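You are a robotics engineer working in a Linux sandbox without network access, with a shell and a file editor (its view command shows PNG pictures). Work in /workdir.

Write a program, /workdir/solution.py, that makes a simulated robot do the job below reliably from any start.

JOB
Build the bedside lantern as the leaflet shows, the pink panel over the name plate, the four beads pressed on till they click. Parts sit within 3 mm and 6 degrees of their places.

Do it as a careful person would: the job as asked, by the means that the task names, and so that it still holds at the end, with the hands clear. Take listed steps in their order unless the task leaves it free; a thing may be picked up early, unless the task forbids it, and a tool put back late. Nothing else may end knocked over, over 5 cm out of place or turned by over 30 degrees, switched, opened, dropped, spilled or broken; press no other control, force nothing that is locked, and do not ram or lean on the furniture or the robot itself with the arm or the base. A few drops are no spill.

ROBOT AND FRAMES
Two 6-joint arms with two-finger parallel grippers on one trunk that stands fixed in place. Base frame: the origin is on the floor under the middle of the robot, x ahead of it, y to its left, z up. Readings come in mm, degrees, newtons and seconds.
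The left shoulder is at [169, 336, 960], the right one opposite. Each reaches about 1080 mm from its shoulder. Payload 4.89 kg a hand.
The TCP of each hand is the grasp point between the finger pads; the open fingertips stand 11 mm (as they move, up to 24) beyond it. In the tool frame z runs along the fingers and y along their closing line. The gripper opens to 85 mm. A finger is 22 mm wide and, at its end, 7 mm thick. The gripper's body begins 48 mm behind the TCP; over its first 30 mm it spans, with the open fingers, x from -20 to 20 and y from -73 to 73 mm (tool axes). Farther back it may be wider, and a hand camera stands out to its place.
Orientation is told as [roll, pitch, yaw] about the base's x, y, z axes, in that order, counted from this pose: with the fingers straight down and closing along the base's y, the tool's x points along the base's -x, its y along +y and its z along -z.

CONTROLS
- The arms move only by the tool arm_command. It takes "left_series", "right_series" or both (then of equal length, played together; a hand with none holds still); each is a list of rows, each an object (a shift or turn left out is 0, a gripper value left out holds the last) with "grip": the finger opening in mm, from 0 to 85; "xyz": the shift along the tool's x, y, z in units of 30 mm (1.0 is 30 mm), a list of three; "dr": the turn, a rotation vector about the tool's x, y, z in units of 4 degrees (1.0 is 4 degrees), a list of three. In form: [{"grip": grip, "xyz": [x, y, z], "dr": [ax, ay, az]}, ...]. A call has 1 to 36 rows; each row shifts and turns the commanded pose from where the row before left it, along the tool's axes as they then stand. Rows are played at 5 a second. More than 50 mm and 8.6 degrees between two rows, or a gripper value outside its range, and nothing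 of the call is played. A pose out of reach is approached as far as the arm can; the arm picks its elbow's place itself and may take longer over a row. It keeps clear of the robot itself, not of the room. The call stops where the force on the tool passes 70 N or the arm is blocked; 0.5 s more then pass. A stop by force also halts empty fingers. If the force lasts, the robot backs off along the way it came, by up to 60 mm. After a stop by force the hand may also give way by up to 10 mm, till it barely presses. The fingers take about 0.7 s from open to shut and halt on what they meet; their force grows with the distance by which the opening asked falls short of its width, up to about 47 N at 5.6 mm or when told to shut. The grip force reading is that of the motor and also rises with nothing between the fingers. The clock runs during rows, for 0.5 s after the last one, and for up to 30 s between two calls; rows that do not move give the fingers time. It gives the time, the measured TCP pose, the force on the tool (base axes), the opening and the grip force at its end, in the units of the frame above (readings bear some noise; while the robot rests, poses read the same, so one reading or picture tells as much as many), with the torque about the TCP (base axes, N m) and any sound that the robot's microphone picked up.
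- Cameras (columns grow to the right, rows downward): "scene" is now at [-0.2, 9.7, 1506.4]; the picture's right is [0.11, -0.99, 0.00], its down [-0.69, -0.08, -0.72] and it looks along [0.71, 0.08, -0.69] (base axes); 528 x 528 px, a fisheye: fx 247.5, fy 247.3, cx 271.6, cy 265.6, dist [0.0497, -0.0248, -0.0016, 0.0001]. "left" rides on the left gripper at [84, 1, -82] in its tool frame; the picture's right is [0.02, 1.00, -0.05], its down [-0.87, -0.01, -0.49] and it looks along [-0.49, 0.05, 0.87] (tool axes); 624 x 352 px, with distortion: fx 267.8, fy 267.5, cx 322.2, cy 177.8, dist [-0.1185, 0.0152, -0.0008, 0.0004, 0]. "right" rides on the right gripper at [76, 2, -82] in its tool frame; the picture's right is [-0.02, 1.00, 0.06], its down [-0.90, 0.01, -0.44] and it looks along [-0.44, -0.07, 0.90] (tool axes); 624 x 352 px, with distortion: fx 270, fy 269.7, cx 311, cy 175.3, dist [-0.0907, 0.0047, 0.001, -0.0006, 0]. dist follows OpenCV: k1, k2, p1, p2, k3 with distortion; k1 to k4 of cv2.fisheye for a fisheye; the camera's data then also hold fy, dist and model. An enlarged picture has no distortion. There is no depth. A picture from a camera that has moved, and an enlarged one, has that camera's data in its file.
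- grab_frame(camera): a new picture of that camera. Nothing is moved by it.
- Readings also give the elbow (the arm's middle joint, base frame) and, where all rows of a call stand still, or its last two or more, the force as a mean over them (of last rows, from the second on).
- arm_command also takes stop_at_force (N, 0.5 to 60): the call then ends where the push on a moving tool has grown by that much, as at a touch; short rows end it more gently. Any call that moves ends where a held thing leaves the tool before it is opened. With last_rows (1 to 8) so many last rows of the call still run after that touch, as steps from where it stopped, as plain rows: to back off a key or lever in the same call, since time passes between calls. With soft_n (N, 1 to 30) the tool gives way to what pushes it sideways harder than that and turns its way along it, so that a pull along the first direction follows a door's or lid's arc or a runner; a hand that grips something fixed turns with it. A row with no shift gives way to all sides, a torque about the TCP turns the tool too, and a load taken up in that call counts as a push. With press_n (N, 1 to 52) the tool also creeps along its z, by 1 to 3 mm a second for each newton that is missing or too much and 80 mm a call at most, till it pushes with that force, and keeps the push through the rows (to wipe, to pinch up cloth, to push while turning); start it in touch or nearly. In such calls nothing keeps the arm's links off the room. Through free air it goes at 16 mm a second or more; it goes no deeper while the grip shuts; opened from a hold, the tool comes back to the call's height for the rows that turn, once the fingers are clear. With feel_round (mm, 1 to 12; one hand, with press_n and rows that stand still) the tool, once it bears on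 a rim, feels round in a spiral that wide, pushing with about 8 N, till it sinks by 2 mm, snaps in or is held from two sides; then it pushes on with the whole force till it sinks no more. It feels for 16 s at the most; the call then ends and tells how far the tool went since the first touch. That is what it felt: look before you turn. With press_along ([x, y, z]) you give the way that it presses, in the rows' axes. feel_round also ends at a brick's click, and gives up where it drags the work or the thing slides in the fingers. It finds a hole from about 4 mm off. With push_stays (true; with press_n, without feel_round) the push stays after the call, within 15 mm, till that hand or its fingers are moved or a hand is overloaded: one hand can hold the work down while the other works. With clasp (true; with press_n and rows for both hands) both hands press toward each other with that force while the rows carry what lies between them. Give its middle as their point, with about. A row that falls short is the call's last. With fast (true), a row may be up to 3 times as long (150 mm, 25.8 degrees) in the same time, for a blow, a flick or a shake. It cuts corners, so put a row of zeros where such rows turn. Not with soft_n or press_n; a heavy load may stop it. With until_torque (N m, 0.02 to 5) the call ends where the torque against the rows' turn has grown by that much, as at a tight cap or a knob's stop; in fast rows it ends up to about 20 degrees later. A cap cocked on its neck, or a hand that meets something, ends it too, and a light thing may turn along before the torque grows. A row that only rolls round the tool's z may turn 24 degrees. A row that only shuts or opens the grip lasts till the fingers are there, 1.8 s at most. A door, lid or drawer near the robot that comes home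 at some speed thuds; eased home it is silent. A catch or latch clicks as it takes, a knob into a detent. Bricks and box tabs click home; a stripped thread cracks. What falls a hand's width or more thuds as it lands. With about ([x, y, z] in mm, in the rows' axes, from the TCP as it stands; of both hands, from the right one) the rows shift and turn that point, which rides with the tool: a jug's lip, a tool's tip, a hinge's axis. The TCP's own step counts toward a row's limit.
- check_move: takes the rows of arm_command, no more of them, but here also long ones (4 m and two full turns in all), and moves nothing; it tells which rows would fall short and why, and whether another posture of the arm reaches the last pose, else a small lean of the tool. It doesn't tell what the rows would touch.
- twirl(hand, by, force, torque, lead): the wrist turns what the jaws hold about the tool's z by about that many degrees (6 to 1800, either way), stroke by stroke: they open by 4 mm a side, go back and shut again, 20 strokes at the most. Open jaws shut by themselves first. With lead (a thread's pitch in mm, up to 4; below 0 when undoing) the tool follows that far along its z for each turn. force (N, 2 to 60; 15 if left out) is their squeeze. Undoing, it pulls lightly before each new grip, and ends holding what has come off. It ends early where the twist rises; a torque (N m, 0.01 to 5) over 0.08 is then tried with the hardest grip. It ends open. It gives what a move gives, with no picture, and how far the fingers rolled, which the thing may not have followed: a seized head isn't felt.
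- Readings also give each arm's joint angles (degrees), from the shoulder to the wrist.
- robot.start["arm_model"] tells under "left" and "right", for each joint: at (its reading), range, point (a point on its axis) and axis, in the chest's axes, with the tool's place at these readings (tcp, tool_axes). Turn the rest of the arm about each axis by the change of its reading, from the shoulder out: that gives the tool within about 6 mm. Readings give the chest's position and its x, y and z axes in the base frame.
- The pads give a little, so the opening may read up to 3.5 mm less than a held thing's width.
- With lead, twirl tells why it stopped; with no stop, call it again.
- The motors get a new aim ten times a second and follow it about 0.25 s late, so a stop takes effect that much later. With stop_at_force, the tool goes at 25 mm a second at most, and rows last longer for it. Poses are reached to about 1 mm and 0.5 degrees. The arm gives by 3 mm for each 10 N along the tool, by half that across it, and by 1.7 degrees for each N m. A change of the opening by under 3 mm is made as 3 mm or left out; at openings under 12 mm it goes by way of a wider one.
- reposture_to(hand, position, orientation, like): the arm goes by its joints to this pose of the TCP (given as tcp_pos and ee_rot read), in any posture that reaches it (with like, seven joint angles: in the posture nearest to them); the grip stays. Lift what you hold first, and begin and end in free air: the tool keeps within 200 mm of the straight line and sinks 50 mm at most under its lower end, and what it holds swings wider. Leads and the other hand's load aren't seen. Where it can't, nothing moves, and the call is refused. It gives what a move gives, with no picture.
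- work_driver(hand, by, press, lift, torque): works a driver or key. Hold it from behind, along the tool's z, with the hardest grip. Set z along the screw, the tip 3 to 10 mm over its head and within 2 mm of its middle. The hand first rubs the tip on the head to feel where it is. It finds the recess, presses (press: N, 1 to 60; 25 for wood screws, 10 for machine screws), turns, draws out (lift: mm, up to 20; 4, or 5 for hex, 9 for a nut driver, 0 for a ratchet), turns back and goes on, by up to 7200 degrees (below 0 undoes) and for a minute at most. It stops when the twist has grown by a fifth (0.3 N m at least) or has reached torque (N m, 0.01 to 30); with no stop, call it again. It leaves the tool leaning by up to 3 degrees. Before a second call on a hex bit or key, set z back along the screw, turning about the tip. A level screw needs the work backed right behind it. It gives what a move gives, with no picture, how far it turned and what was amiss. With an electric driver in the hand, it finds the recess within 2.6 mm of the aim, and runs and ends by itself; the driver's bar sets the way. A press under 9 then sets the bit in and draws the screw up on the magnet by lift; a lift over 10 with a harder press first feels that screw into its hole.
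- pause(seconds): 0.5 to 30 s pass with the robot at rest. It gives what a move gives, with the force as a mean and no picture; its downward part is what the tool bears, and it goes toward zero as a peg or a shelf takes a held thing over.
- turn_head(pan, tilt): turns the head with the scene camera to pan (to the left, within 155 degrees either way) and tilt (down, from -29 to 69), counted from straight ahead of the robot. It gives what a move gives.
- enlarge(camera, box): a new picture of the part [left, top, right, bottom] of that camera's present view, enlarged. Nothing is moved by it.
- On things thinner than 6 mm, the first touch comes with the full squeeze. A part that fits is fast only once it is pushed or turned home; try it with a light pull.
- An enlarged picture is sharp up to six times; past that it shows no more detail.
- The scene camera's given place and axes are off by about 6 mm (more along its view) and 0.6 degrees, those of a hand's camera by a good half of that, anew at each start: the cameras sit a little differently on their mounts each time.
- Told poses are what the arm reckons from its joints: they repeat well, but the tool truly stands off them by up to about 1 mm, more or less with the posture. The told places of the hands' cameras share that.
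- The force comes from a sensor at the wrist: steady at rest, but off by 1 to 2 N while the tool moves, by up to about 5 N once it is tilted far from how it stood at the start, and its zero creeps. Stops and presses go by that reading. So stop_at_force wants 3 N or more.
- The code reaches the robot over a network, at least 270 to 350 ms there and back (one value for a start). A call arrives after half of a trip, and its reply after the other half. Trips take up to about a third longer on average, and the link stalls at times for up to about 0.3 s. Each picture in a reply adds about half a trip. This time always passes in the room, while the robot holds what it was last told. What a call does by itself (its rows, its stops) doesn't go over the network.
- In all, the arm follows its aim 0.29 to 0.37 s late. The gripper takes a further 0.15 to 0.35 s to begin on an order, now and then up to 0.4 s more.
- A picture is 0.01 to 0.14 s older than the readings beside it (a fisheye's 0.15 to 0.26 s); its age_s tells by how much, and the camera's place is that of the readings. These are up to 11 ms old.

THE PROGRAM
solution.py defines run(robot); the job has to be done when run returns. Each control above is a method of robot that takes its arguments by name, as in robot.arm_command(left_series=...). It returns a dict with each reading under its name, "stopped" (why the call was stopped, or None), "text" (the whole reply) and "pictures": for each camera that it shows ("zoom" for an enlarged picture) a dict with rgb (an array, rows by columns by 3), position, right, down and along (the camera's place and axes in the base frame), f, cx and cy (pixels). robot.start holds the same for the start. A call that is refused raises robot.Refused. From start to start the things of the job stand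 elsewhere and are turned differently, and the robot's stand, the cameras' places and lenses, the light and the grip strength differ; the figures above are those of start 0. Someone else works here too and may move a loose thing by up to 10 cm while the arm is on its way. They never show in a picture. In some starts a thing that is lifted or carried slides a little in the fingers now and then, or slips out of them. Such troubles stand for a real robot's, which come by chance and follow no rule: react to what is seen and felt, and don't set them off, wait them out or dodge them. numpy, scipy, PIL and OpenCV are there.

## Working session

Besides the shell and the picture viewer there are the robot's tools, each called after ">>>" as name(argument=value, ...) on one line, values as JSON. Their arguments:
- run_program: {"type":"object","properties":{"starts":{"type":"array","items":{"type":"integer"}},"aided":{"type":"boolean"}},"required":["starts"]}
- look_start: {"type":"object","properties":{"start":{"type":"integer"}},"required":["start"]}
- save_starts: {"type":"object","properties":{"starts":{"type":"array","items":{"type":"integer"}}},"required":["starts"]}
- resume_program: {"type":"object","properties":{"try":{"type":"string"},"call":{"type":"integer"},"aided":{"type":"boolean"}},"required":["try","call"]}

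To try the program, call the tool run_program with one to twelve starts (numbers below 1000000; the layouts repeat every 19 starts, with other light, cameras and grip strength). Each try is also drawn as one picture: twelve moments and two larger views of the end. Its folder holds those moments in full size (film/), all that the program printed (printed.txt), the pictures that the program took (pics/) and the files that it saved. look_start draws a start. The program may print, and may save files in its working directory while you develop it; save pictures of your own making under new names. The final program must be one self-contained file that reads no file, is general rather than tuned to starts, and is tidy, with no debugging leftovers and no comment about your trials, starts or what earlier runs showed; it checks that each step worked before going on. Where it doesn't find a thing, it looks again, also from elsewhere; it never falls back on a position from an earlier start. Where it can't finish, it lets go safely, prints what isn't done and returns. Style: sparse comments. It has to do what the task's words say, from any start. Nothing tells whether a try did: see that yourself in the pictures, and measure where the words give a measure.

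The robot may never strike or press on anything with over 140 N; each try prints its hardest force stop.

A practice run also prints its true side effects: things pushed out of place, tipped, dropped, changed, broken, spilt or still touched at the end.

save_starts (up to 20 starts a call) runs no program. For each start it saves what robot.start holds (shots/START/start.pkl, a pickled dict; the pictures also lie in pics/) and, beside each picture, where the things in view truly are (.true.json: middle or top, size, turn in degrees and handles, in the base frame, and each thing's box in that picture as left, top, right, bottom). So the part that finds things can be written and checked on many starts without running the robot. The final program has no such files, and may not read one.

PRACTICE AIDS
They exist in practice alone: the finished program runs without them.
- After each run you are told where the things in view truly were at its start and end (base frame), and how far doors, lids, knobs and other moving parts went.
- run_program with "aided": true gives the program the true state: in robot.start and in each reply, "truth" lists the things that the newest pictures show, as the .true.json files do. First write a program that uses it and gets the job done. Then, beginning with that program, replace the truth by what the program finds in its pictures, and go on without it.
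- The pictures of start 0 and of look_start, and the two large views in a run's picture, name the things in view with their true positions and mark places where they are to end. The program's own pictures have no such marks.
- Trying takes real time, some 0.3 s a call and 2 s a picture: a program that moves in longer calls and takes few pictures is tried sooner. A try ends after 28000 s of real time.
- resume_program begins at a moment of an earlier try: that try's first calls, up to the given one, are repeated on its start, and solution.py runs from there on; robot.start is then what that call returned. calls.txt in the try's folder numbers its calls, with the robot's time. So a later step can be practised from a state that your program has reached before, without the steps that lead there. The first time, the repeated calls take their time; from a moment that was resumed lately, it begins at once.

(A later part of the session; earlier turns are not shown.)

```bash
cd /workdir && cat src/e_robot.py dev/z_dev.py
```

```text
# The robot

class Setback(Exception):
    """An attempt went wrong and may be made again."""


class Slipped(Setback):
    """The held part has left the fingers."""


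class Stuck(Setback):
    """Another attempt is unlikely to go better."""


class Camera:
    def __init__(self, robot, name):
        self.robot, self.name, self.lens = robot, name, robot.start["pictures"][name]
        self.correction, self.gains, self.hue_shift = np.eye(4), np.ones(3), 0.0

    def frame(self, told, points, blockers=()):
        """An enlarged picture that just holds the points."""
        lens, local = self.lens, apply(inv(told @ self.correction), points)
        slopes = local[:, :2] / np.maximum(local[:, 2:], 5.0)
        radius = norm(slopes, axis=1, keepdims=True) + 1e-9
        bent = np.arctan(radius) if lens.get("model") == "fisheye" else np.minimum(radius, 1.6)
        bent = bent * (1 + lens["dist"][0] * bent ** 2 + lens["dist"][1] * bent ** 4)
        extent = np.array(lens["rgb"].shape[1::-1])
        pixels = np.clip((lens["cx"], lens["cy"]) + lens["f"] * slopes * bent / radius, 0, extent)
        half = extent / 2 * np.clip((np.ptp(pixels, axis=0) / extent).max(), 0.18, 1)
        middle = np.clip((pixels.min(0) + pixels.max(0)) / 2, half, extent - half)
        corners = np.round([*(middle - half), *(middle + half)]).astype(int).tolist()
        return View(self.robot.enlarge(camera=self.name, box=corners)["pictures"]["zoom"], self, blockers)

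    def balance(self, view):
        """Takes out the colour cast by the picture's near-grey parts and its wood."""
        pixels, gains = view.picture["rgb"][::4, ::4].reshape(-1, 3) + 1.0, np.ones(3)
        for tolerance in (0.35, 0.2, 0.15):
            even = pixels / gains
            grey = pixels[(np.ptp(even, axis=1) < tolerance * even.max(1)) & (abs(pixels.max(1) - 155) < 90)]
            if len(grey):
                gains = np.median(grey / grey.mean(1, keepdims=True), 0)
        self.gains = gains / TABLE_TINT
        view.refresh()
        hue, saturation, value = view.hsv.reshape(-1, 3).T
        wood = hue[(hue < 34) & (saturation > 0.3) & (saturation < 0.6) & (value > 0.15)]
        self.hue_shift = float(np.median(wood)) - 20 if len(wood) else 0.0


class Head:
    def __init__(self, robot):
        self.robot, self.camera = robot, Camera(robot, "scene")
        self.told = camera_pose(self.camera.lens)

    def turn(self, pan, tilt):
        self.robot.turn_head(pan=pan, tilt=tilt)
        self.told = camera_pose(self.robot.grab_frame(camera="scene")["pictures"]["scene"])

    def look(self, points):
        return self.camera.frame(self.told, points)


class Arm:
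    REACH, ROLL = 808.0, 170.0

    def __init__(self, robot, name):
        self.robot, self.name, self.camera = robot, name, Camera(robot, name)
        self.side = 1 if name == "left" else -1
        self.root = np.array([60.0, 420.0 * self.side, 960.0])
        self.home = pose(400, 560 * self.side, 1110, yaw=30 * self.side)
        self.least_opening, self.clicks = None, 0
        self.read(robot.start)
        self.mount = inv(self.pose) @ camera_pose(self.camera.lens)

    def read(self, reply):
        self.pose = pose(*reply[self.name + "_tcp_pos"], *reply[self.name + "_ee_rot"])
        self.opening, self.force = reply[self.name + "_opening"], np.array(reply[self.name + "_ft_force"])

    def look(self, points):
        return self.camera.frame(self.pose @ self.mount, points, [(hand_model(self.opening)[:7], self.pose)])

    def posture(self, hand):
        """The arm's stretch, the heading of its plane and its wrist's roll for a pose of the hand."""
        wrist = apply(hand, (0, 0, 242)) - self.root
        radius = np.sqrt(max(wrist[:2] @ wrist[:2] - 134 ** 2, 1))
        azimuth = heading(wrist) + self.side * heading((radius, 134))
        x, y, z = (pose(yaw=-azimuth) @ hand)[:3, :3].T
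        out = np.array([z[2], 0, -z[0]]) / np.hypot(z[0], z[2])
        return norm((radius, 0, wrist[2]) - 100 * out), azimuth, heading((out @ x, -out @ y))

    def reaches(self, *hands):
        return all(200 < stretch < self.REACH and abs(roll) < self.ROLL
                   for stretch, _, roll in map(self.posture, hands))

    def nearest(self, hand):
        """A pose to look from, drawn in and turned as far as the arm needs."""
        for _ in range(6):
            stretch, azimuth, roll = self.posture(hand)
            pull = apply(pose(yaw=azimuth), (np.clip(stretch, 210, self.REACH - 2) - stretch, 0, 0))
            hand = pose(*pull) @ hand @ pose(yaw=np.clip(roll, 2 - self.ROLL, self.ROLL - 2) - roll)
        return hand

    def coordinates(self, hand):
        _, azimuth, roll = self.posture(hand)
        yaw = azimuth + roll + wrap(yaw_of(hand) - azimuth - roll)
        return np.r_[hand[:3, 3], turn_vector(hand @ pose(yaw=-yaw)), yaw]

    def line(self, start, end, step):
        """Poses along a straight line, turning the way that the wrist's range allows."""
        first = self.coordinates(start)
        change = self.coordinates(end) - first
        count = int(max(norm(change[:3]) / step, norm(change[3:]) / 8.2)) + 1
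        return [pose(*q[:3]) @ turning(q[3:6]) @ pose(yaw=q[6])
                for q in first + change * np.arange(1, count + 1)[:, None] / count]

    def attainable(self, goal, point=(0, 0, 0)):
        """The pose that whole steps of the drive (1 mm, half a degree) lead to, with a point of the hand kept true."""
        T = turning(np.round(2 * turn_vector(goal @ inv(self.pose))) / 2) @ self.pose
        T[:3, 3] = self.pose[:3, 3]
        return pose(*np.round(apply(goal, point) - apply(T, point))) @ T

    def play(self, rows, **options):
        """Plays rows; tells whether they ran to their end."""
        for first in range(0, len(rows), 36):
            reply = self.robot.arm_command(**{self.name + "_series": rows[first:first + 36]}, **options)
            self.read(reply)
            self.clicks += any(sound in str(reply.get("heard")) for sound in ("snap", "click"))
            if self.least_opening is not None:
                if self.opening < self.least_opening or "left the tool" in str(reply["stopped"]):
                    self.least_opening = None
                    raise Slipped("it slipped out of the fingers")
            if reply["stopped"]:
                return False
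        return True

    def follow(self, poses, grip=None, **options):
        rows = []
        for before, after in zip([self.pose, *poses], [*poses, poses[-1]]):
            change = inv(before) @ after
            rows.append({"xyz": (TOOL_AXES * change[:3, 3] / 30).tolist(),
                         "dr": (TOOL_AXES * turn_vector(change) / 4).tolist()})
        if grip is not None:
            rows[0]["grip"] = float(grip)
        return self.play(rows, **options)

    def move(self, *goals, step=45.0, grip=None):
        poses, goals = [], [*goals[:-1], self.attainable(goals[-1])]
        for start, goal in zip([self.pose, *goals], goals):
            poses += self.line(start, goal, step) + [goal]
        if not self.follow(poses, grip):
            raise Setback("the arm was stopped on its way")

    def settle(self, goal, point=(0, 0, 0)):
        """Goes to a nearby pose as exactly as the drive can."""
        for _ in range(3):
            aim = self.attainable(goal, point)
            if abs(apply(goal, point) - apply(self.pose, point)).max() < 0.7 and np.allclose(aim[:3, :3], self.pose[:3, :3], atol=0.01):
                break
            self.move(aim, step=15)

    def feel(self, shift, force, step=5.0):
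        """Moves by a shift until the push has grown by the force; tells whether it did."""
        return not self.follow(self.line(self.pose, pose(*np.round(shift)) @ self.pose, step), stop_at_force=force)

    def sink(self, height, force, step=5.0):
        return self.feel((0, 0, height - self.pose[2, 3]), force, step)

    def feel_round(self):
        self.play([{}, {}], press_n=9, feel_round=4, press_along=(-TOOL_AXES * self.pose[2, :3]).tolist())

    def grip(self, opening):
        self.least_opening = None
        self.play([{"grip": float(opening)}, {}])


import pickle, time, traceback
np.set_printoptions(precision=2, suppress=True, linewidth=200, legacy='1.25')
LOG = []; STATE = dict(clock=0, truth=[]); SUMMARY = []
class Rec:
    def __init__(s, r): s.r = r; s.start = r.start; s.Refused = r.Refused; LOG.append(dict(call='start', args={}, out=_slim(r.start)))
    def __getattr__(s, n):
        def f(**k):
            o = getattr(s.r, n)(**k)
            LOG.append(dict(call=n, args=k, out=_slim(o)))
            if 'clock' in o: STATE['clock'] = o['clock']
            if o.get('pictures'): STATE['truth'] = o.get('truth', [])
            if n == 'arm_command':
                extra = [l[:150] for l in o['text'].split('\n') if l.strip() and 'by as much as was asked' not in l and not l.startswith(('left', 'right', 'clock', 'chest', 'head'))]
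                if extra: trace('    says', extra)
            return o
        return f
def _slim(o): return {a: (b if a != 'pictures' else {c: {x: y for x, y in p.items() if x != 'rgb'} for c, p in b.items()}) for a, b in o.items()}
def trace(*a, check=None):
    if check is not None:
        c = [t for t in STATE['truth'] if 'size' in t and (t['name'].split()[0] if t['name'].endswith('panel') else t['name'].split()[-1]) == check.kind]
        if c:
            m = check.middle + (0, 0, 2.85 * check.size * (check.kind == 'base'))
            t = min(c, key=lambda t: norm(t['centre'] - m)); a += ('| err', m - t['centre'], 'tilt', t['tilt'])
    if str(a[0]).isupper(): SUMMARY.append('%d %s' % (len(LOG) - 1, ' '.join(map(str, a))[:110]))
    print(len(LOG) - 1, '%.0fs' % STATE['clock'], *a)
_run = run
def run(robot):
    try: _run(Rec(robot))
    except Exception as e: print(traceback.format_exc()); SUMMARY.append('CRASH %r' % e)
    finally:
        pickle.dump(LOG, open('log.pkl', 'wb')); print('\n' * 2500); print('; '.join(SUMMARY)[:600], 'cpu %.0f' % time.process_time())
import sys
_frame = Camera.frame
def frame(self, *a, **k):
    v = _frame(self, *a, **k); v.log = LOG[-1]; b = STATE.get('b'); w = b and b.world
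    v.log['cam'] = (self.correction.copy(), self.gains.copy(), self.hue_shift); v.log['ov'] = []
    if w:
        d = lambda t: t and dict(kind=t.kind, size=t.size, pose=t.pose.copy(), slot=t.slot, sure=t.sure, fallen=t.fallen)
        v.log['world'] = dict(base=d(w.base), held=d(w.held), level=w.level, in_hand=getattr(b, 'in_hand', None), **{n: [d(t) for t in getattr(w, n)] for n in ('fitted', 'loose', 'fixtures')})
    return v
Camera.frame = frame
_init = Builder.__init__
def init(self, r): _init(self, r); STATE['b'] = self
Builder.__init__ = init
_fit = fit
def fit(items, *a, **k):
    x, O = _fit(items, *a, **k)
    if sys._getframe(2).f_code.co_name != 'discover':
        for o, it in zip(O, items):
            if len(o.points) and hasattr(o, 'edges') and hasattr(o.view, 'log'):
                T = it[2](x); o.view.log['ov'].append(np.c_[o.view.project(apply(T, o.points)), (abs(o.misses(T)+o.swell) < np.maximum(1.2, .5 / o.grain)) * o.trust].astype(np.float32))
    return x, O
```

```bash
cd /workdir && sed -n 1,330p src/f_build.py
```

```text
# The job

Plan = collections.namedtuple("Plan", "cost arm thing spin grasp turn")


def backed(hand, thing, extra=0.0):
    """The hand drawn up between its own jaws till its fingertips are clear of a thing."""
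    way = np.array([0, 0, 1.0]) - hand[:3, 1] * hand[2, 1] + 0.05 * hand[:3, 2]
    way /= norm(way)
    overlap = (thing.points @ way).max() - (corners(hand_model(0)[:2], hand) @ way).min()
    return pose(*(way * (overlap + 10 + extra))) @ hand


class Builder:
    def __init__(self, robot):
        self.robot, self.head = robot, Head(robot)
        self.arms = [Arm(robot, "left"), Arm(robot, "right")]
        self.world = self.active = self.in_hand = self.panels = None
        self.measured, self.steps = [], []

    # Moving about

    def room(self, hand, opening, cloud):
        """How much room the hand and its load have at a pose."""
        held = self.world.held
        bodies = [(hand_model(opening), hand)] + ([(held.model, hand @ self.in_hand)] if held else [])
        return min(clearance(bodies, cloud), *(lowest(*body) - self.world.level for body in bodies))

    def travel(self, arm, goal, opening=None):
        """Goes up, across and down, as low as leaves good room; the other arm makes way first."""
        if self.active not in (None, arm):
            self.park()
        self.active = None if goal is arm.home else arm
        cloud, widest, routes = self.world.cloud(), round(max(arm.opening, opening or 0)), []
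        low = min(arm.pose[2, 3], goal[2, 3])
        for height in np.arange(low, max(low + 1, self.world.level + 480), 20):
            start, end = (arm.nearest(raised(T, height - T[2, 3])) if height > T[2, 3] + 1 else T
                          for T in (arm.pose, goal))
            room = min(self.room(T, widest, cloud) for T in [start, *arm.line(start, end, 25)])
            routes.append((room - height / 100, start, end))
            if room > min(25, 3 + 0.25 * gap(start, end) + 0.4 * norm(turn_vector(inv(start) @ end))):
                routes = routes[-1:]
                break
        _, start, end = max(routes, key=lambda route: route[0])
        if opening is not None and gap(start, arm.pose) > 1 and abs(opening - arm.opening) > 3:
            arm.move(start)
        arm.move(*[T for T in (start, end) if gap(T, arm.pose) > 2 and T is not goal], goal, grip=opening)
        if gap(arm.pose, goal) > 2.5:
            arm.move(goal)

    def park(self):
        if self.active:
            self.travel(self.active, self.active.home)

    # Getting ready

    def find_base(self):
        wide = self.head.look(box((420, 1250), (-560, 560), (TABLE_GUESS,)))
        self.head.camera.balance(wide)
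        level = self.world.level if self.world else TABLE_GUESS
        found = [entry for size in (0.88, 0.96, 1.04, 1.12)
                 for entry in guesses(wide, "base", size, standing("base"), level, 3)]
        for _, base in sorted(found, key=lambda entry: -entry[0])[:6]:
            view = self.head.look(base.around(90))
            self.head.camera.balance(view)

            def place(x):
                return base.pose @ pose(*x[:2], yaw=x[2]) @ scaling(1 + x[3])

            x, (outline,) = fit([(view, base.model, place, ())], (8, 8, 5, 0.08), 8)
            trace("base", base.pose[:3, 3], base.size, x, outline.support(place(x)), outline.support(place(x), 1))
            if outline.support(place(x)) > 0.55 and outline.support(place(x), 1) > 0.4:
                return Thing("base", base.size * (1 + x[3]), base.pose @ pose(*x[:2], yaw=x[2])), view
        raise Setback("the base can't be found")

    def adjust(self, views, mount, spread, reach):
        """Fits how the views' camera sits and the base's pose and size, within the given spreads."""
        camera, base = views[0].camera, self.world.base
        before = camera.correction
        for pieces, distance in ((1, reach), (None, 3)):
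            def placer(view, start=base.pose):
                return lambda x: (view.pose @ inv(pose(*x[:6])) @ view.inverse
                                  @ start @ pose(*x[6:9], yaw=x[9]) @ scaling(1 + x[10]))

            for view in views:
                view.refresh()
            items = [(view, base.model[:pieces], placer(view), ()) for view in views]
            x, outlines = fit(items, (*mount, *spread), distance)
            supports = [outline.support(item[2](x)) for outline, item in zip(outlines, items) if outline.visible > 0.3]
            camera.correction = camera.correction @ pose(*x[:6])
            base = Thing("base", base.size * (1 + x[10]), base.pose @ pose(*x[6:9], yaw=x[9]))
        trace("adjust", camera.name, camera.correction[:3, 3], turn_vector(camera.correction), base.pose[:3, 3], "%.4f" % base.size, np.array(supports))
        if min(supports, default=0) < 0.5:
            camera.correction = before
            raise Setback("the base isn't where it was seen")
        self.world.base, self.world.level = base, base.pose[2, 3]

    def touch_base(self, arm):
        """Sets the shut fingers down inside the ring; gives how much higher the base is than thought."""
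        top = apply(self.world.base.pose, (0, 0, BASE_TOP * self.world.size))
        outward = arm.posture(pose(*top))[1]
        hands = [pose(*top, pitch=-lean, yaw=outward) @ pose(z=tip_length(0)) for lean in range(0, 36, 5)]
        hand = next((hand for hand in hands if arm.reaches(raised(hand, -15), raised(hand, 30))), None)
        if hand is None:
            raise Setback("the base is out of reach")
        self.travel(arm, raised(hand, 18), 0)
        if not arm.sink(hand[2, 3] - 15, 4, 3):
            raise Setback("the base wasn't felt")
        return lowest(hand_model(0), arm.pose) - top[2]

    def measure_base(self, arm):
        """Looks at the base from all round and touches it, which also shows how the hand's camera sits."""
        world = self.world
        sides = sorted((pose(yaw=yaw) for yaw in (0, 90, 180, 270)),
                       key=lambda side: arm.posture(world.base.pose @ side)[2])
        views = []
        for side, back, height in zip(sides, (70, 35, 70, 35), (290, 215, 290, 215)):
            self.travel(arm, arm.nearest(world.base.pose @ side @ pose(-back, 0, height)), 0)
            views.append(arm.look(world.base.around(15 if self.measured else 45)))
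        arm.camera.balance(views[0])
        doubt = (5, 5, 3, 2, 0.002) if self.measured else (20, 20, 20, 3, 0.05)
        self.adjust(views, (3, 3, 0, 0.3, 0.3, 0.4), doubt, 35)
        rise = self.touch_base(arm)
        trace("rise", rise)
        arm.move(raised(arm.pose, 40))
        if abs(rise) > 12:
            raise Setback("the base wasn't felt where it was seen")
        world.base.pose = raised(world.base.pose, rise)
        arm.camera.correction = inv(views[0].told) @ raised(views[0].told @ arm.camera.correction, rise)
        for side in reversed(sides):
            hand = world.base.pose @ side @ pose(z=95)
            if gap(arm.nearest(hand), hand) < 5:
                arm.move(arm.nearest(hand))
                views.append(arm.look(world.base.around(3)))
        self.adjust(views, (3, 3, 1, 0.4, 0.4, 0.4), (2, 2, 0, 1, 0.02), 3)
        self.plate_side(views)
        return len(views) > len(sides)

    def plate_side(self, views):
        """Turns the base's frame so that the name plate faces its -y."""
        base, scores = self.world.base, {}
        patch = box(np.linspace(-15, 15, 9), (-BASE_HALF - 0.6,), (12, 14, 16)) * base.size
        for yaw, view in itertools.product((0, 90, 180, 270), views):
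            T = base.pose @ pose(yaw=yaw)
            sight = apply(inv(T), view.eye) - patch.mean(0)
            if -sight[1] > 0.12 * norm(sight) and view.shows(view.project(apply(T, patch))).all():
                left, middle, right = (sample(view.rgb, view.project(apply(T, patch + (x * base.size, 0, 0)))).mean()
                                       for x in (-45, 0, 45))
                scores.setdefault(yaw, []).append(np.log(middle / max(left, right)))
        ranked = sorted((np.mean(scores.get(yaw, 0.25)), yaw) for yaw in (0, 90, 180, 270))
        trace("plate", ranked)
        if ranked[-1][0] - ranked[-2][0] < 0.15:
            raise Setback("the name plate can't be made out")
        base.pose = base.pose @ pose(yaw=ranked[-1][1])

    def survey(self):
        """With the head's camera: the leaflet, the parts and their trays."""
        world = self.world
        area = box((520, 1300), (-620, 620), (world.level, world.level + 100))
        for _ in range(2):
            view = self.head.look(area)
            score, T, page = find_leaflet(view, world.level)
            leaflet = Thing("leaflet", 1.0, T)
            area = leaflet.around(25)
        self.panels = read_leaflet(view, page) or self.panels
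        if score < 0.5 or not self.panels:
            raise Setback("the leaflet can't be read")
        world.fixtures, world.loose = [leaflet], []
        for side in (1, -1):
            area = box((-190, 170), (110 * side, 480 * side), (0, 130))
            world.discover(self.head.look(area + world.base.pose[:3, 3]))
        world.add_trays()

    def better_place(self):
        """The shift that brings the base within easy reach of both arms, staying between the trays."""
        world = self.world
        middle = world.base.pose[:3, 3]

        def strain(shift):
            return sum(max(0, norm((middle + shift - arm.root)[:2]) - 805) for arm in self.arms)

        if strain(0) < 12:
            return np.zeros(3)
        cloud = world.cloud(world.base)
        best = (strain(0), np.zeros(3))
        for shift in box(np.arange(-220, 1, 10), np.arange(-120, 121, 10), (0,)):
            cost = strain(shift) + 0.2 * norm(shift)
            if cost < best[0] and (middle + shift)[0] > cloud[:, 0].min() + 50 and world.inset(middle + shift) > 0:
                room = min(clearance([(world.base.model[:1], pose(*(shift * share)) @ world.base.pose)], cloud)
                           for share in (0.25, 0.5, 0.75, 1))
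                best = min(best, (cost + 4 * max(0, 15 - room), shift), key=lambda entry: entry[0])
        return best[1]

    def bring_near(self):
        """Slides the bare base to a better place by its ring, if need be; tells whether it did."""
        shift = self.better_place()
        if not shift.any():
            return False
        trace("shift", shift)
        arm = min(self.arms, key=lambda arm: norm(self.world.base.pose[:3, 3] - arm.root))
        self.touch_base(arm)
        arm.move(raised(arm.pose, 1))
        slack = 11 * shift / norm(shift)
        start = arm.pose
        arm.feel(shift + slack, 15)
        self.world.base.pose = pose(*((arm.pose - start)[:2, 3] - slack[:2])) @ self.world.base.pose
        arm.move(pose(*(-slack / 2)) @ arm.pose, raised(pose(*(-slack / 2)) @ arm.pose, 40))
        return True

    def get_ready(self):
        """Finds everything, brings the base within reach and measures it with both hands."""
        base, seen = self.find_base()
        if self.measured:
            base = Thing("base", self.world.size, base.pose)
        self.world = world = World(base)
        self.survey()
        for arm in sorted(self.arms, key=lambda arm: norm(base.pose[:3, 3] - arm.root)):
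            if arm not in self.measured and self.measure_base(arm):
                self.measured.append(arm)
            if seen:
                self.park()
                self.adjust([seen], (5, 5, 8, 0.6, 0.6, 0.3), (0, 0, 0, 0, 0), 35)
                self.survey()
                seen = None
                if self.bring_near() and arm not in self.measured and self.measure_base(arm):
                    self.measured.append(arm)
        size = world.size
        sockets = [pose(x * PITCH * size, y * PITCH * size) for x, y in CORNERS]
        front, roof = pose(0, -PITCH * size, BASE_TOP * size), (BASE_TOP - TENON + POST_TOP) * size
        self.steps = [("candle", pose(z=BASE_TOP * size)),
                      *(("post", raised(corner, (BASE_TOP - TENON) * size)) for corner in sockets),
                      *((colour, pose(yaw=90 * side) @ front) for colour, side in self.panels),
                      ("roof", pose(z=roof)),
                      *(("bead", raised(corner, roof + ROOF_PLATE * size)) for corner in sockets)]

    # Searching

    def overlook(self, spot, half):
        """Views of a part of the table by the nearer hand, from three sides in turn."""
        arm = min(self.measured, key=lambda arm: norm(spot[:2] - arm.root[:2]) - 60 * (arm is self.active))
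        cloud, outward = self.world.cloud(), arm.posture(pose(*spot))[1]
        area = spot + lathe((half, -min(half, spot[2] - self.world.level)), (0.8 * half, 0.8 * half))
        for turn, slant in ((0, 35), (90, 16), (-90, 35)):
            eye = pose(*spot, pitch=-slant, yaw=outward + turn) @ pose(z=min(230 + half, 400), pitch=16)
            hand = arm.nearest(eye @ pose(*-arm.mount[:3, 3]))
            while self.room(hand, 85, cloud) < 20:
                hand = arm.nearest(raised(hand, 20))
            self.travel(arm, hand, 85)
            yield arm.look(area)

    def inspect(self, thing):
        """Looks closely at a part that may lie anyhow."""
        world = self.world
        world.loose.remove(thing)
        views = list(self.overlook(thing.middle, 0.7 * KINDS[thing.kind].height * world.size + 15))
        found = world.discover_fallen(views, thing.kind)
        if found:
            found.doubtful = False

    def search(self, kind):
        """Looks for a part where it was lost, then on its tray, then all over the table."""
        world = self.world
        mates = ("roof", *PANELS) if kind in ("roof", *PANELS) else ("candle", "post", "bead")
        tray = "panel tray" if "roof" in mates else "post tray"
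        spots = [(world.dropped[kind], 180)] if kind in world.dropped else []
        spots += [(thing.pose[:3, 3], 150) for thing in world.fixtures if thing.kind == tray]
        spots += [(spot + (world.base.pose[0, 3], 0, 0), 200) for spot in box((-100, 120), (0, 330, -330), (0,))]
        for spot, half in spots:
            views = []
            for view in self.overlook(np.array([*spot[:2], world.level]), half):
                views.append(view)
                world.track(view, 10)
                world.discover(view)
                if not any(part.kind in mates for part in world.fitted) and kind not in world.dropped:
                    world.add_trays()
                if world.known(kind):
                    break
            else:
                world.discover_fallen(views, kind)
            if self.confirm(kind):
                return
        raise Stuck("it can't be found")

    def confirm(self, kind):
        for thing in self.world.known(kind):
            if thing.doubtful:
                self.inspect(thing)
        return self.world.known(kind)

    # Fetching

    def opening_for(self, kind):
        return KINDS[kind].width * self.world.size + (10 if kind == "bead" else 16)

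    def hover(self, kind, hand):
        """Where the hand waits before it sets a part in, so that its camera sees the part and the place."""
        aside = {"candle": (25, 0, 35), "post": (25, 0, 55), "roof": (45, 0, 35), "bead": (8, 0, 26)}
        x, y, z = np.multiply(aside.get(kind, (0, 13, 142)), self.world.size)
        outward = -np.sign(apply(inv(hand), self.world.base.pose[:3, 3])[1])
        return pose(*apply(pose(yaw=yaw_of(hand)), (x, y * outward, z))) @ hand

    def grasps(self, thing):
        """Ways to hold a part, the plainest first: (handicap, the hand's pose in the part's frame)."""
        spec, size = KINDS[thing.kind], thing.size
        for lean in (0, 12, 24, 34, 42, 48, 56, 66, 90) if thing.fallen else (0, 12, 24):
            sine, cosine, depth = np.sin(np.radians(lean)), np.cos(np.radians(lean)), min(10, spec.height / 4)
            if tilt_of(thing.pose) > 45 and lean and thing.kind not in PANELS:
                depth = np.clip((spec.width * size / 2 - 1.5 - 11 * cosine) / sine, -1, depth)
            for (shift, higher), pitch in itertools.product(((0, 0), (4, 0), (-4, 0), (0, 5)), {-lean, lean}):
                height = spec.tips * size + higher + depth * cosine + 11 * sine
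                yield (lean + 3 * abs(shift) + 6 * higher,
                       pose(shift, 0, height, pitch=pitch) @ pose(z=tip_length(spec.width * size) - depth))

    def plan(self, kind, target):
        """The best hand, part and grip to bring a part of that kind to a pose, or None."""
        world, spec, plans = self.world, KINDS[kind], []
        fingers, shut = hand_model(self.opening_for(kind)), hand_model(spec.width * world.size)
        spins = [pose(yaw=spin) for spin in np.arange(0, 360, max(spec.symmetry, 15))]

        def cost(arm, hand, higher, cloud):
            if tilt_of(hand) > 64 or not arm.reaches(hand, higher) or lowest(shut, hand) < world.floor(hand[:3, 3]) - 1:
                return np.inf
            room = min(clearance([(fingers, hand)], cloud[norm(cloud[:, :2] - hand[:2, 3], axis=1) < 300]),
                       lowest(fingers[4:], hand) - world.floor(hand[:3, 3]))
            stretch, _, roll = arm.posture(higher)
            return (40 * np.clip(1 - room / 12, 0, 2) ** 2 + 200 * (room < 0.5) + abs(roll) / 40
                    + max(0, stretch - 770) / 4 + tilt_of(hand) ** 2 / 100) if room > -3 else np.inf
```

```bash
cd /workdir && sed -n 330,620p src/f_build.py; cat dev/off.py lg.sh dev/calls.py ov.py dev/t16.py dev/t17.py
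```

```text
        def faces_in(hand):
            return kind == "post" and apply(inv(hand), world.base.pose[:3, 3])[0] > 0

        for thing in world.known(kind):
            cloud, own = world.cloud(thing), []
            for handicap, grasp in self.grasps(thing):
                if own and min(plan.cost for plan in own) < 50 + handicap:
                    break
                for arm in self.measured:
                    taking = [cost(arm, hand, backed(hand, thing), cloud) for hand in thing.pose @ spins @ grasp]
                    if min(taking) == np.inf:
                        continue
                    setting = [cost(arm, hand, self.hover(kind, hand), cloud) + 12 * faces_in(hand)
                               for hand in target @ spins @ grasp]
                    total = handicap + min(taking) + min(setting) + norm(thing.middle - arm.root) / 15 - 35
                    own.append(Plan(total, arm, thing, spins[np.argmin(taking)], grasp, spins[np.argmin(setting)]))
            plans += [plan for plan in own if plan.cost < np.inf]
        return min(plans, key=lambda plan: plan.cost, default=None)

    def fetch(self, plan):
        """Looks at the part twice on the way down and takes it up."""
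        world, (_, arm, thing, spin, grasp, _) = self.world, plan
        hand, opening = thing.pose @ spin @ grasp, self.opening_for(thing.kind)
        trace("fetch", thing.kind, arm.name, "cost %.0f" % plan.cost, thing.pose[:3, 3], "yaw %.0f lean %.0f/%.0f" % (yaw_of(hand), tilt_of(hand), turn_vector(grasp)[1]))
        self.travel(arm, arm.nearest(backed(hand, thing, 70) @ pose(y=22 if hand[2, 1] > 0 else -22)), opening)
        views = [arm.look(thing.around(50))]
        world.track(views[0], 8)
        world.discover(views[0])
        if not thing.sure or thing not in world.loose:
            raise Setback("it isn't where it was seen")
        self.travel(arm, backed(thing.pose @ spin @ grasp, thing))
        views.append(arm.look(thing.around(12)))
        thing.refit(views, world.things, 4, 1.5)
        _, support = thing.refit(views[1:], world.things, 1, 0, 0.5)
        trace("  seen", thing.pose[:3, 3], turn_vector(pose(yaw=-yaw_of(thing.pose)) @ thing.pose), "%.2f" % support, check=thing)
        if support < 0.45:
            thing.sure = False
            raise Setback("it isn't where it was seen")
        hand = thing.pose @ spin @ grasp
        above = backed(hand, thing)
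        arm.settle(above)
        if arm.feel((hand - arm.pose)[:3, 3], 5):
            if gap(arm.pose, hand) > 3.5:
                arm.move(above)
                raise Setback("the fingers met something")
            arm.move(raised(arm.pose, 1.5))
        arm.grip(0)
        width = KINDS[thing.kind].width * world.size
        if not max(width - 4, 1.2) < arm.opening < width + 2:
            arm.grip(opening)
            arm.move(above)
            thing.sure = False
            raise Setback("the grip missed")
        self.in_hand = inv(grasp)
        self.in_hand[[0, 2], 3] = (inv(arm.pose) @ thing.pose)[[0, 2], 3]
        world.loose.remove(thing)
        world.held, arm.least_opening, thing.pose = thing, arm.opening / 2, arm.pose @ self.in_hand
        lift = thing.pose[:3, 2] if tilt_of(thing.pose) < 15 else np.array([0, 0, 1])
        arm.move(pose(*(30 * lift)) @ arm.pose, step=15)

    def sight_held(self, arm, views):
        """Fits how the part sits between the fingers, down which it may have slid."""
        thing, pad, fits = self.world.held, arm.pose @ pose(z=-10), []
        spread = (0.5, 0.4, 2.5, 0.2, 1.5 + thing.fallen, 1.5 if thing.kind == "roof" else 0.2)
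        for slide in (0, *range(-6, int(KINDS[thing.kind].height - KINDS[thing.kind].tips), 4)):
            def place(x):
                return pad @ pose(*x) @ inv(pad) @ raised(arm.pose @ self.in_hand, -slide)

            x, outlines = fit([(view, thing.model, place, ()) for view in views], spread, 5)
            visible, support = judge(outlines, place(x))
            fits.append((support * min(1, visible / 0.4) + 0.08 * (slide == 0), place(x)))
        support, thing.pose = max(fits, key=lambda entry: entry[0])
        trace("  held", (inv(arm.pose) @ thing.pose - self.in_hand)[:3, 3], turn_vector(inv(arm.pose) @ thing.pose @ inv(self.in_hand)), "%.2f/%.2f" % (fits[0][0], support), check=thing)
        self.in_hand = inv(arm.pose) @ thing.pose

    def release(self, arm):
        thing, self.world.held = self.world.held, None
        thing.pose = arm.pose @ self.in_hand
        arm.grip(self.opening_for(thing.kind))
        arm.move(backed(arm.pose, thing), arm.nearest(backed(arm.pose, thing, 30)))

    def set_down(self, arm, target):
        """Puts the held part down gently at a pose off the lantern."""
        thing, hand = self.world.held, target @ inv(self.in_hand)
        trace("SET DOWN", thing.kind, target[:3, 3], target[:3, 2])
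        self.travel(arm, raised(hand, 32))
        arm.settle(raised(hand, 32), self.in_hand[:3, 3])
        if arm.sink(hand[2, 3] - 8, 5, 3) and gap(arm.pose, hand) > 9:
            arm.feel_round()
        self.world.loose.append(thing)
        thing.doubtful = thing.fallen
        self.release(arm)

    def lay_out(self, kind):
        """Moves a part that can't be fitted as it lies to a free spot: upright, or with its top toward the robot."""
        world = self.world
        spots = box(np.arange(420, 900, 20), np.arange(-400, 401, 20), (world.level,))
        room = np.minimum(KDTree(world.cloud(world.known(kind)[0])[:, :2]).query(spots[:, :2])[0], world.inset(spots))
        spot = spots[np.argmax(np.minimum(room, 90) - spots[:, 0] / 10)]
        for rest in [pose()] * (kind in ("candle", "bead", "roof")) + [pose(pitch=-90)] * (kind in ("candle", "bead", "post")):
            model = Thing(kind, world.size, rest)
            target = pose(*(spot - model.middle)[:2], world.floor(spot) - lowest(*model.body)) @ rest
            plan = self.plan(kind, target)
            if plan:
                self.fetch(plan)
                return self.set_down(plan.arm, target @ plan.turn)
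        raise Stuck("it can't be taken as it lies")

    # Fitting

    def find_lantern(self, arm):
        """Finds the lantern again after it has been moved."""
        world = self.world
        trace("LANTERN LOST")
        for turn in (0, 60, -60, 120):
            over = pose(*world.base.pose[:3, 3], yaw=yaw_of(arm.pose) + turn) @ pose(40, 0, 340)
            self.travel(arm, arm.nearest(over))
            if world.find_lantern(arm.look(world.base.around(110))):
                return
        raise Stuck("the lantern can't be found")

    def insert(self, arm, slot):
        """One try at setting the held part into its slot; tells whether it went home."""
        world, thing, clicks = self.world, self.world.held, arm.clicks
        entry = KINDS[thing.kind].entry * world.size
        self.travel(arm, self.hover(thing.kind, world.base.pose @ slot @ inv(self.in_hand)))
        thing.pose = arm.pose @ self.in_hand
        half = {"bead": 12, "post": 35}.get(thing.kind, 55) * world.size
        views = [arm.look(np.vstack([thing.around(4), apply(world.base.pose @ slot, slab(half, entry, entry))]))]
        if thing.kind == "post":
            views.append(arm.look(apply(thing.pose, slab(15, -10, 50))))
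        self.sight_held(arm, views)
        if not world.sight_lantern(views[0]):
            self.find_lantern(arm)
            return False
        mouth = world.mouth(slot) @ inv(self.in_hand)
        home = mouth[2, 3]

        def short():
            return arm.pose[2, 3] - home

        over = max(short(), entry + 10)
        arm.move(raised(arm.pose, over - short()), raised(mouth, over), step=15)
        if not arm.sink(home + entry + 4, 5):
            arm.settle(raised(mouth, short()), self.in_hand[:3, 3])
        trace("  aimed", (arm.pose @ self.in_hand - world.mouth(slot))[:3, 3], check=world.base)
        if arm.sink(home + entry - 7, 5, 2) and short() > 3.5:
            trace("FEEL ROUND", thing.kind, "%.1f" % short())
            arm.feel_round()
        if short() < max(entry - 5, 3.5):
            if short() < 20 or not arm.sink(home + 6, 8):
                arm.sink(home - 7, 8, 2)
        trace("  inserted", "short %.1f" % short(), arm.force)
        thing.pose = arm.pose @ self.in_hand
        if arm.clicks > clicks and thing.kind == "bead":
            return True
        if -5 < short() < 4 and world.sight_lantern(arm.look(np.vstack([thing.points, world.base.points]))):
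            return True
        trace("RETRY", thing.kind, "%.1f" % short())
        arm.move(raised(arm.pose, max(entry + 8 - short(), 10)), step=15)
        return False

    def press(self, arm, bead):
        """Presses on a bead with the shut fingers, harder each time, till it clicks."""
        clicks, top = arm.clicks, apply(bead.pose, (0, 0, BEAD_TOP * bead.size))
        outward = arm.posture(pose(*top))[1]
        hands = [pose(*top, yaw=yaw_of(arm.pose)), *(pose(*top, pitch=-lean, yaw=outward) for lean in (8, 16, 24))]
        hands = [hand @ pose(z=tip_length(0)) for hand in hands]
        hand = next((hand for hand in hands if arm.reaches(raised(hand, -25), raised(hand, 25))), hands[-1])
        self.travel(arm, raised(hand, 10), 0)
        arm.settle(raised(hand, 10))
        for force in (25, 42, 56):
            arm.sink(hand[2, 3] - 32, force, 2)
            trace("  pressed", force, arm.clicks - clicks, "short %.1f" % (arm.pose - hand)[2, 3], arm.force)
            if arm.clicks > clicks:
                break
        arm.move(raised(arm.pose, 40))

    def mount(self, kind, slot):
        world = self.world
        if not self.confirm(kind):
            self.search(kind)
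        plan = self.plan(kind, world.base.pose @ slot)
        if plan is None:
            return self.lay_out(kind)
        self.fetch(plan)
        arm, thing, origin, clicks = plan.arm, plan.thing, plan.thing.pose, plan.arm.clicks
        try:
            if not any(self.insert(arm, slot @ plan.turn) for _ in range(4)):
                raise Setback("it doesn't go into its place")
        except Slipped:
            raise
        except Setback:
            self.set_down(arm, origin)
            raise
        self.release(arm)
        thing.slot, thing.pose, thing.fallen = slot, world.mouth(slot), False
        world.fitted.append(thing)
        if kind == "bead" and arm.clicks == clicks:
            self.press(arm, thing)
        thing.fast = arm.clicks > clicks
        world.sight_lantern(arm.look(thing.around(40)))
        trace("  placed", (inv(world.base.pose @ slot) @ thing.pose)[:3, 3], "tilt %.1f" % tilt_of(thing.pose), check=thing)

    def review(self):
        """Looks again at parts that weren't seen in their places; those that aren't there count as dropped."""
        world = self.world
        for part in [part for part in world.fitted if not part.seated]:
            trace("REVIEW", part.kind)
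            if not any(world.sight_lantern(view) and part.seated for view in self.overlook(part.middle, 90)):
                trace("GONE", part.kind)
                world.fitted.remove(part)
                world.dropped[part.kind] = part.middle

    def open_steps(self):
        return [step for step in self.steps if not any(part.slot is step[1] for part in self.world.fitted)]

    def prepare(self):
        for arm in self.arms:
            arm.move(arm.home)
        for pan, tilt in ((0, 45), (0, 45), (12, 38), (-12, 38), (0, 52), (0, 45)):
            self.head.turn(pan, tilt)
            try:
                return self.get_ready()
            except Setback as setback:
                trace("SETBACK", setback)
                reason = str(setback)
                self.park()
        raise Setback(reason)

    def assemble(self):
        world, tries, reason = self.world, collections.Counter(), "it doesn't stay in its place"
        while self.open_steps():
            kind, slot = self.open_steps()[0]
            tries[len(world.fitted)] += 1
            if tries[len(world.fitted)] > 8:
                raise Setback(f"{kind}: {reason}")
            try:
                if tries[len(world.fitted)] == 1 and kind in ("candle", self.panels[0][0]):
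                    self.search(kind)
                self.mount(kind, slot)
                self.review()
            except Slipped as slip:
                trace("SLIPPED", kind, self.active.pose[:3, 3])
                world.dropped[kind], world.held, reason = self.active.pose[:3, 3], None, str(slip)
                self.active.move(self.active.nearest(raised(self.active.pose, 60)))
            except Setback as setback:
                trace("SETBACK", kind, setback)
                reason = str(setback)
                tries[len(world.fitted)] += 3 * isinstance(setback, Stuck)

    def build(self):
        self.prepare()
        self.assemble()

    def let_go(self):
        """Lowers what a hand still holds till it rests, and takes the hands away."""
        if self.world and self.world.held:
            arm = self.active
            arm.least_opening = None
            arm.feel((0, 0, self.world.level - lowest(self.world.held.model, arm.pose @ self.in_hand)), 5)
            self.release(arm)
        self.park()

    def undone(self):
        if not self.steps:
            return ["the whole lantern"]
        unpressed = sum(part.kind == "bead" and not part.fast for part in self.world.fitted)
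        return ([kind + " panel" * (kind in PANELS) + " not fitted" for kind, _ in self.open_steps()]
                + ["bead didn't click"] * unpressed)


def run(robot):
    builder = Builder(robot)
    for stage in (builder.build, builder.let_go):
        try:
            stage()
        except (Setback, robot.Refused, ValueError, IndexError) as trouble:
            trace("STOPPED", traceback.format_exc()[-900:])
            print("Stopped:", trouble)
    trace("END", builder.undone())
    print("Not done: " + ", ".join(builder.undone()) if builder.undone() else "The lantern is built.")
import sys,glob,pickle,json,time
for _f in sorted(glob.glob('/workdir/src/[a-y]_*.py')): exec(compile(open(_f).read(),_f,'exec'))
np.set_printoptions(precision=2,suppress=True,linewidth=170)
class Cam:
    def __init__(s): s.correction=np.eye(4); s.gains=np.ones(3); s.hue_shift=0
def balance0(v):
    p=v.picture['rgb'][::4,::4].reshape(-1,3).astype(float); g=np.ones(3)
    for t in(.35,.2,.15):
        q=p/g; m=(np.ptp(q,axis=1)<t*q.max(1))&(q.max(1)>70)&(p.max(1)<245); g=np.median(p[m]/p[m].mean(1,keepdims=True),0)
    v.camera.gains=g/[1.025,1.02,.955]; v.refresh()
    h=v.hsv.reshape(-1,3); m=(h[:,0]<34)&(h[:,1]>.3)&(h[:,1]<.6)&(h[:,2]>.15); v.camera.hue_shift=np.median(h[m,0])-20; v.refresh()
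def pics(d):
    L=pickle.load(open(d+'/log.pkl','rb')); fs=sorted(glob.glob(d+'/pics/*_zoom.png'),key=lambda f:int(f.split('/')[-1].split('_')[0])); out=[]; last=None
    cams={c:Cam() for c in('left','right','scene')}
    for l in L:
        if 'clock' in l['out']: last=l['out']
        if l['call']=='enlarge':
            f=fs[len(out)]; p=dict(l['out']['pictures']['zoom']); p['rgb']=cv2.imread(f)[...,::-1]
            c=l['args']['camera']; v=View(p,cams[c]); v.tag=l['tag']; v.file=f; v.name=c; v.read=last; v.truth=l['out'].get('truth'); out.append(v)
            if c!='scene':
                v.H=pose(*last[c+'_tcp_pos'],*last[c+'_ee_rot']); v.op=last[c+'_opening']; v.blockers=[(hand_model(v.op)[:7],v.H)]
    done=set()
    for v in out:
        if v.name not in done and v.tag in('sbase','cal','base0','posts','bead'): balance0(v); done.add(v.name)
    for v in out: v.refresh()
    return out
def truth(d):
    L=pickle.load(open(d+'/log.pkl','rb')); T=[]
    for l in L:
        for t in l['out'].get('truth',[]):
            if not any(u['name']==t['name'] and norm(np.subtract(u['centre'],t['centre']))<5 for u in T): T.append(t)
    return T
def tp(t): return pose(t['centre'][0],t['centre'][1],t['foot_top_z'][0],yaw=t['yaw'])
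def draw(v,ots,sc=1):
    im=cv2.resize(np.ascontiguousarray(v.rgb[...,::-1]*1.25).clip(0,255).astype(np.uint8),None,fx=sc,fy=sc,interpolation=cv2.INTER_CUBIC)
    for o,T in ots:
        if not len(o.points): continue
        ok=(abs(o.misses(T)+o.swell)<np.maximum(1.2,.5/o.grain))*o.trust if hasattr(o,'edges') else np.ones(len(o.points))
        for u,k in zip(v.project(apply(T,o.points)),ok):
            if abs(u).max()<3000: cv2.circle(im,tuple((((u+.5)*sc-.5)*16).astype(int).tolist()),14,(0,255,0) if k>.6 else (0,255,255) if k>.15 else (255,0,255),-1,cv2.LINE_AA,shift=4)
    return im
def show(ims,n=3,sc=1):
    ims=[cv2.resize(i,None,fx=sc,fy=sc,interpolation=cv2.INTER_AREA) for i in ims]
    h=max(i.shape[0] for i in ims); w=max(i.shape[1] for i in ims)
    ims=[np.pad(i,((0,h-i.shape[0]),(0,w-i.shape[1]),(0,0))) for i in ims]
    while len(ims)%n: ims.append(ims[0]*0)
    cv2.imwrite('/workdir/m.jpg',np.vstack([np.hstack(ims[i:i+n]) for i in range(0,len(ims),n)]),[1,90])
def calib(V,h,B,s,tags=('cal',)):
    M=model_of('base',s); vs=[v for v in V if v.name==h and v.tag in tags]
    pl=lambda v:(lambda x:v.told@inv(pose(*x[:6]))@inv(v.told)@B@pose(*x[6:9],yaw=x[9])@scaling(1+x[10]))
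    x,O=fit([(v,M,pl(v),[]) for v in vs],[3,3,4,.4,.4,.4,5,5,.3,3,.03],10)
    sup=[o.support(pl(v)(x)) for o,v in zip(O,vs)]
    vs[0].camera.correction=pose(*x[:6])
    for v in V:
        if v.name==h: v.refresh()
    return B@pose(*x[6:9],yaw=x[9]),s*(1+x[10]),x,sup
import os
if os.path.exists('/workdir/m.jpg'): os.remove('/workdir/m.jpg')
def trace(*a): print(*a)
def scene_cal(V,b):
    u=[v for v in V if v.tag=='sbase'][0]; M=model_of('base',b['size'][0]/132)
    for k in range(2):
        x,O=fit([(u,M,lambda x:u.pose@inv(pose(*x))@u.inverse@tp(b),[])],[4,4,6,.5,.5,.5],25 if k==0 else 5)
        u.camera.correction=u.camera.correction@pose(*x); u.refresh()
    for v in V: v.refresh()
def kind_of(t):
    n=t['name']
    return n.split()[0] if n.endswith('panel') else n.split()[-1]
def err(th,T):
    c=[t for t in T if kind_of(t)==th.kind.split()[-1]]
    if not c: return None
    m=th.middle if th.kind in KINDS else th.pose[:3,3]
    t=min(c,key=lambda t:norm(t['centre']-m)); return m-t['centre'],wrap(yaw_of(th.pose)-t['yaw'],KINDS[th.kind].symmetry if th.kind in KINDS else 360)
def lab(v):
    C=dict(wood=(30,70,130),brass=(0,170,255),red=(0,0,255),pink=(255,100,255),yellow=(0,255,255),green=(0,200,0),blue=(255,80,0))
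    im=np.zeros(v.rgb.shape)
    for k,c in C.items(): m=v.mask(k)[...,None]; im=im*(1-m)+m*c
    return im.astype(np.uint8)
import re
class Run:
    def __init__(s,d):
        s.d='/workdir/runs/'+d; s.L=pickle.load(open(s.d+'/log.pkl','rb')); s.txt=open(s.d+'/printed.txt').read()
        fs=sorted(glob.glob(s.d+'/pics/*_zoom.png'),key=lambda f:int(f.split('/')[-1].split('_')[0]))
        s.files=dict(zip([i for i,l in enumerate(s.L) if l['call']=='enlarge'],fs)); s.cams={}
    def at(s,pat): return [int(m.split()[0]) for m in s.txt.split('\n') if re.search(pat,m) and re.match(r'\d+ \d+s',m)]
    def pic(s,i):
        p=dict(s.L[i]['out']['pictures']['zoom']); p['rgb']=cv2.imread(s.files[i])[...,::-1]; return p
    def view(s,i):
        l=s.L[i]; n=l['args']['camera']; c=Cam()
        if 'cam' in l: c.correction,c.gains,c.hue_shift=l['cam']
        else:
            if n not in s.cams:
                m=re.findall(r'adjust %s \[(.*?)\] \[(.*?)\]'%n,s.txt)[-1]; c.correction=pose(*map(float,m[0].split()),*map(float,m[1].split()))
                balance0(View(s.pic([j for j in s.files if s.L[j]['args']['camera']==n][n=='scene']),c)); s.cams[n]=c
            c=s.cams[n]
        v=View(s.pic(i),c); v.name=n; v.truth=[t for t in l['out'].get('truth',[]) if 'size' in t]; v.log=l
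        if n!='scene':
            r=[x['out'] for x in s.L[:i] if 'clock' in x['out']][-1]; v.H=pose(*r[n+'_tcp_pos'],*r[n+'_ee_rot']); v.op=r[n+'_opening']; v.blockers=[(hand_model(v.op)[:7],v.H)]
        return v
    @property
    def size(s): return float(re.findall(r'adjust .*\] (\d\.\d{4}) ',s.txt)[-1])
    def world(s,i):
        w=s.L[i]['world']
        def T(d):
            if not d: return None
            t=Thing(d['kind'],d['size'],d['pose'].copy(),d['slot']); t.sure=d['sure']; t.fallen=d['fallen']; return t
        W=World(T(w['base'])); W.held=T(w['held']); W.in_hand=w['in_hand']
        for n in('fitted','loose','fixtures'): setattr(W,n,[T(d) for d in w[n]])
        return W
#!/bin/bash
# lg.sh run from to [exclude]
awk -v a=$2 -v b=$3 '$1>=a && $1<=b && $2 ~ /s$/' /workdir/runs/$1/printed.txt | grep -v "${4:- found }" | sed 's/  */ /g; s/^\([0-9]*\) [0-9]*s/\1/; s/\[ /[/g; s/ \]/]/g' | cut -c1-${W:-170}
import sys,pickle,numpy as np
L=pickle.load(open('/workdir/runs/'+sys.argv[1]+'/log.pkl','rb'))
for r in sys.argv[2:]:
  a,_,b=r.partition('-')
  for i in range(int(a),int(b or a)+1):
    l=L[i]; o=l['out']; k=l['args']
    if l['call']!='arm_command': print(i,l['call'],k.get('camera')); continue
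    h='left' if 'left_series' in k else 'right'; rows=k[h+'_series']
    print(i,'%.1f'%o['clock'],h[0],len(rows),np.round(np.sum([r.get('xyz',[0,0,0]) for r in rows],0)*30,1).tolist(),{a:b for a,b in k.items() if 'series' not in a} or '','->',o[h+'_tcp_pos'],o[h+'_ee_rot'],'F',o[h+'_ft_force'],'op',o[h+'_opening'],(o['stopped'] or '')[:18])
exec(open('/workdir/dev/off.py').read())
# ov.py ncols scale run call call ... run call ...
ims=[]
for a in sys.argv[3:]:
    if '_' in a: R=Run(a); name=a; continue
    i=max(j for j in R.files if j<=int(a)); v=R.view(i); im=draw(v,[])
    for P in v.log.get('ov',[]):
        for x,y,k in P:
            if max(abs(x),abs(y))<3000: cv2.circle(im,(int(x*16),int(y*16)),13,(0,255,0) if k>.6 else (0,255,255) if k>.15 else (255,0,255),-1,cv2.LINE_AA,shift=4)
    cv2.putText(im,name[4:]+' %d'%i,(3,14),0,.5,(255,255,0),1); ims.append(im)
show(ims,int(sys.argv[1]),float(sys.argv[2]))
exec(open('/workdir/dev/off.py').read())
n=0
for d in sorted(glob.glob('runs/01[0-9]*')):
    R=Run(d[5:]); F=R.at(' seen '); 
    for f in F:
        h=[i for i in R.at(' held ') if f<i<f+12][:1]
        if not h: continue
        i=h[0]; v=R.view(i); W=R.world(i); th=W.held; n+=1
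        c=[t for t in v.truth if kind_of(t)==th.kind]
        if not c: continue
        t=min(c,key=lambda t:norm(t['centre']-th.middle)); dd=v.H[:3,:3].T@(t['centre']-th.middle)
        line=[l for l in R.txt.split('\n') if l.startswith('%d '%i) and ' held ' in l][0]
        est=np.array(re.findall(r'\[(.*?)\]',line)[0].split(),float)
        if norm(dd)>3 or norm(est)>3: print(d[5:],i,th.kind,'true',dd.round(1),'tilt',t['tilt'],'est',est.round(1))
print(n)
exec(open('/workdir/dev/off.py').read())
ims=[]
for d in ('011_start3','011_start74','011_start7','011_start28'):
    R=Run(d)
    for f in R.at('fetch (blue|green|yellow|pink)')[-4:]:
        i=[i for i in R.at(' held ') if i>f][0]; v=R.view(i); W=R.world(i)
        c=int(v.project(W.held.middle)[0]); im=np.ascontiguousarray(v.rgb[:,c-50:c+50,::-1].clip(0,255).astype(np.uint8))
        ims.append(im); print(d,i,'f %.0f'%v.focal,(inv(v.H)@v.pose)[:3,3],end='; ')
show(ims,16,1.2)
```

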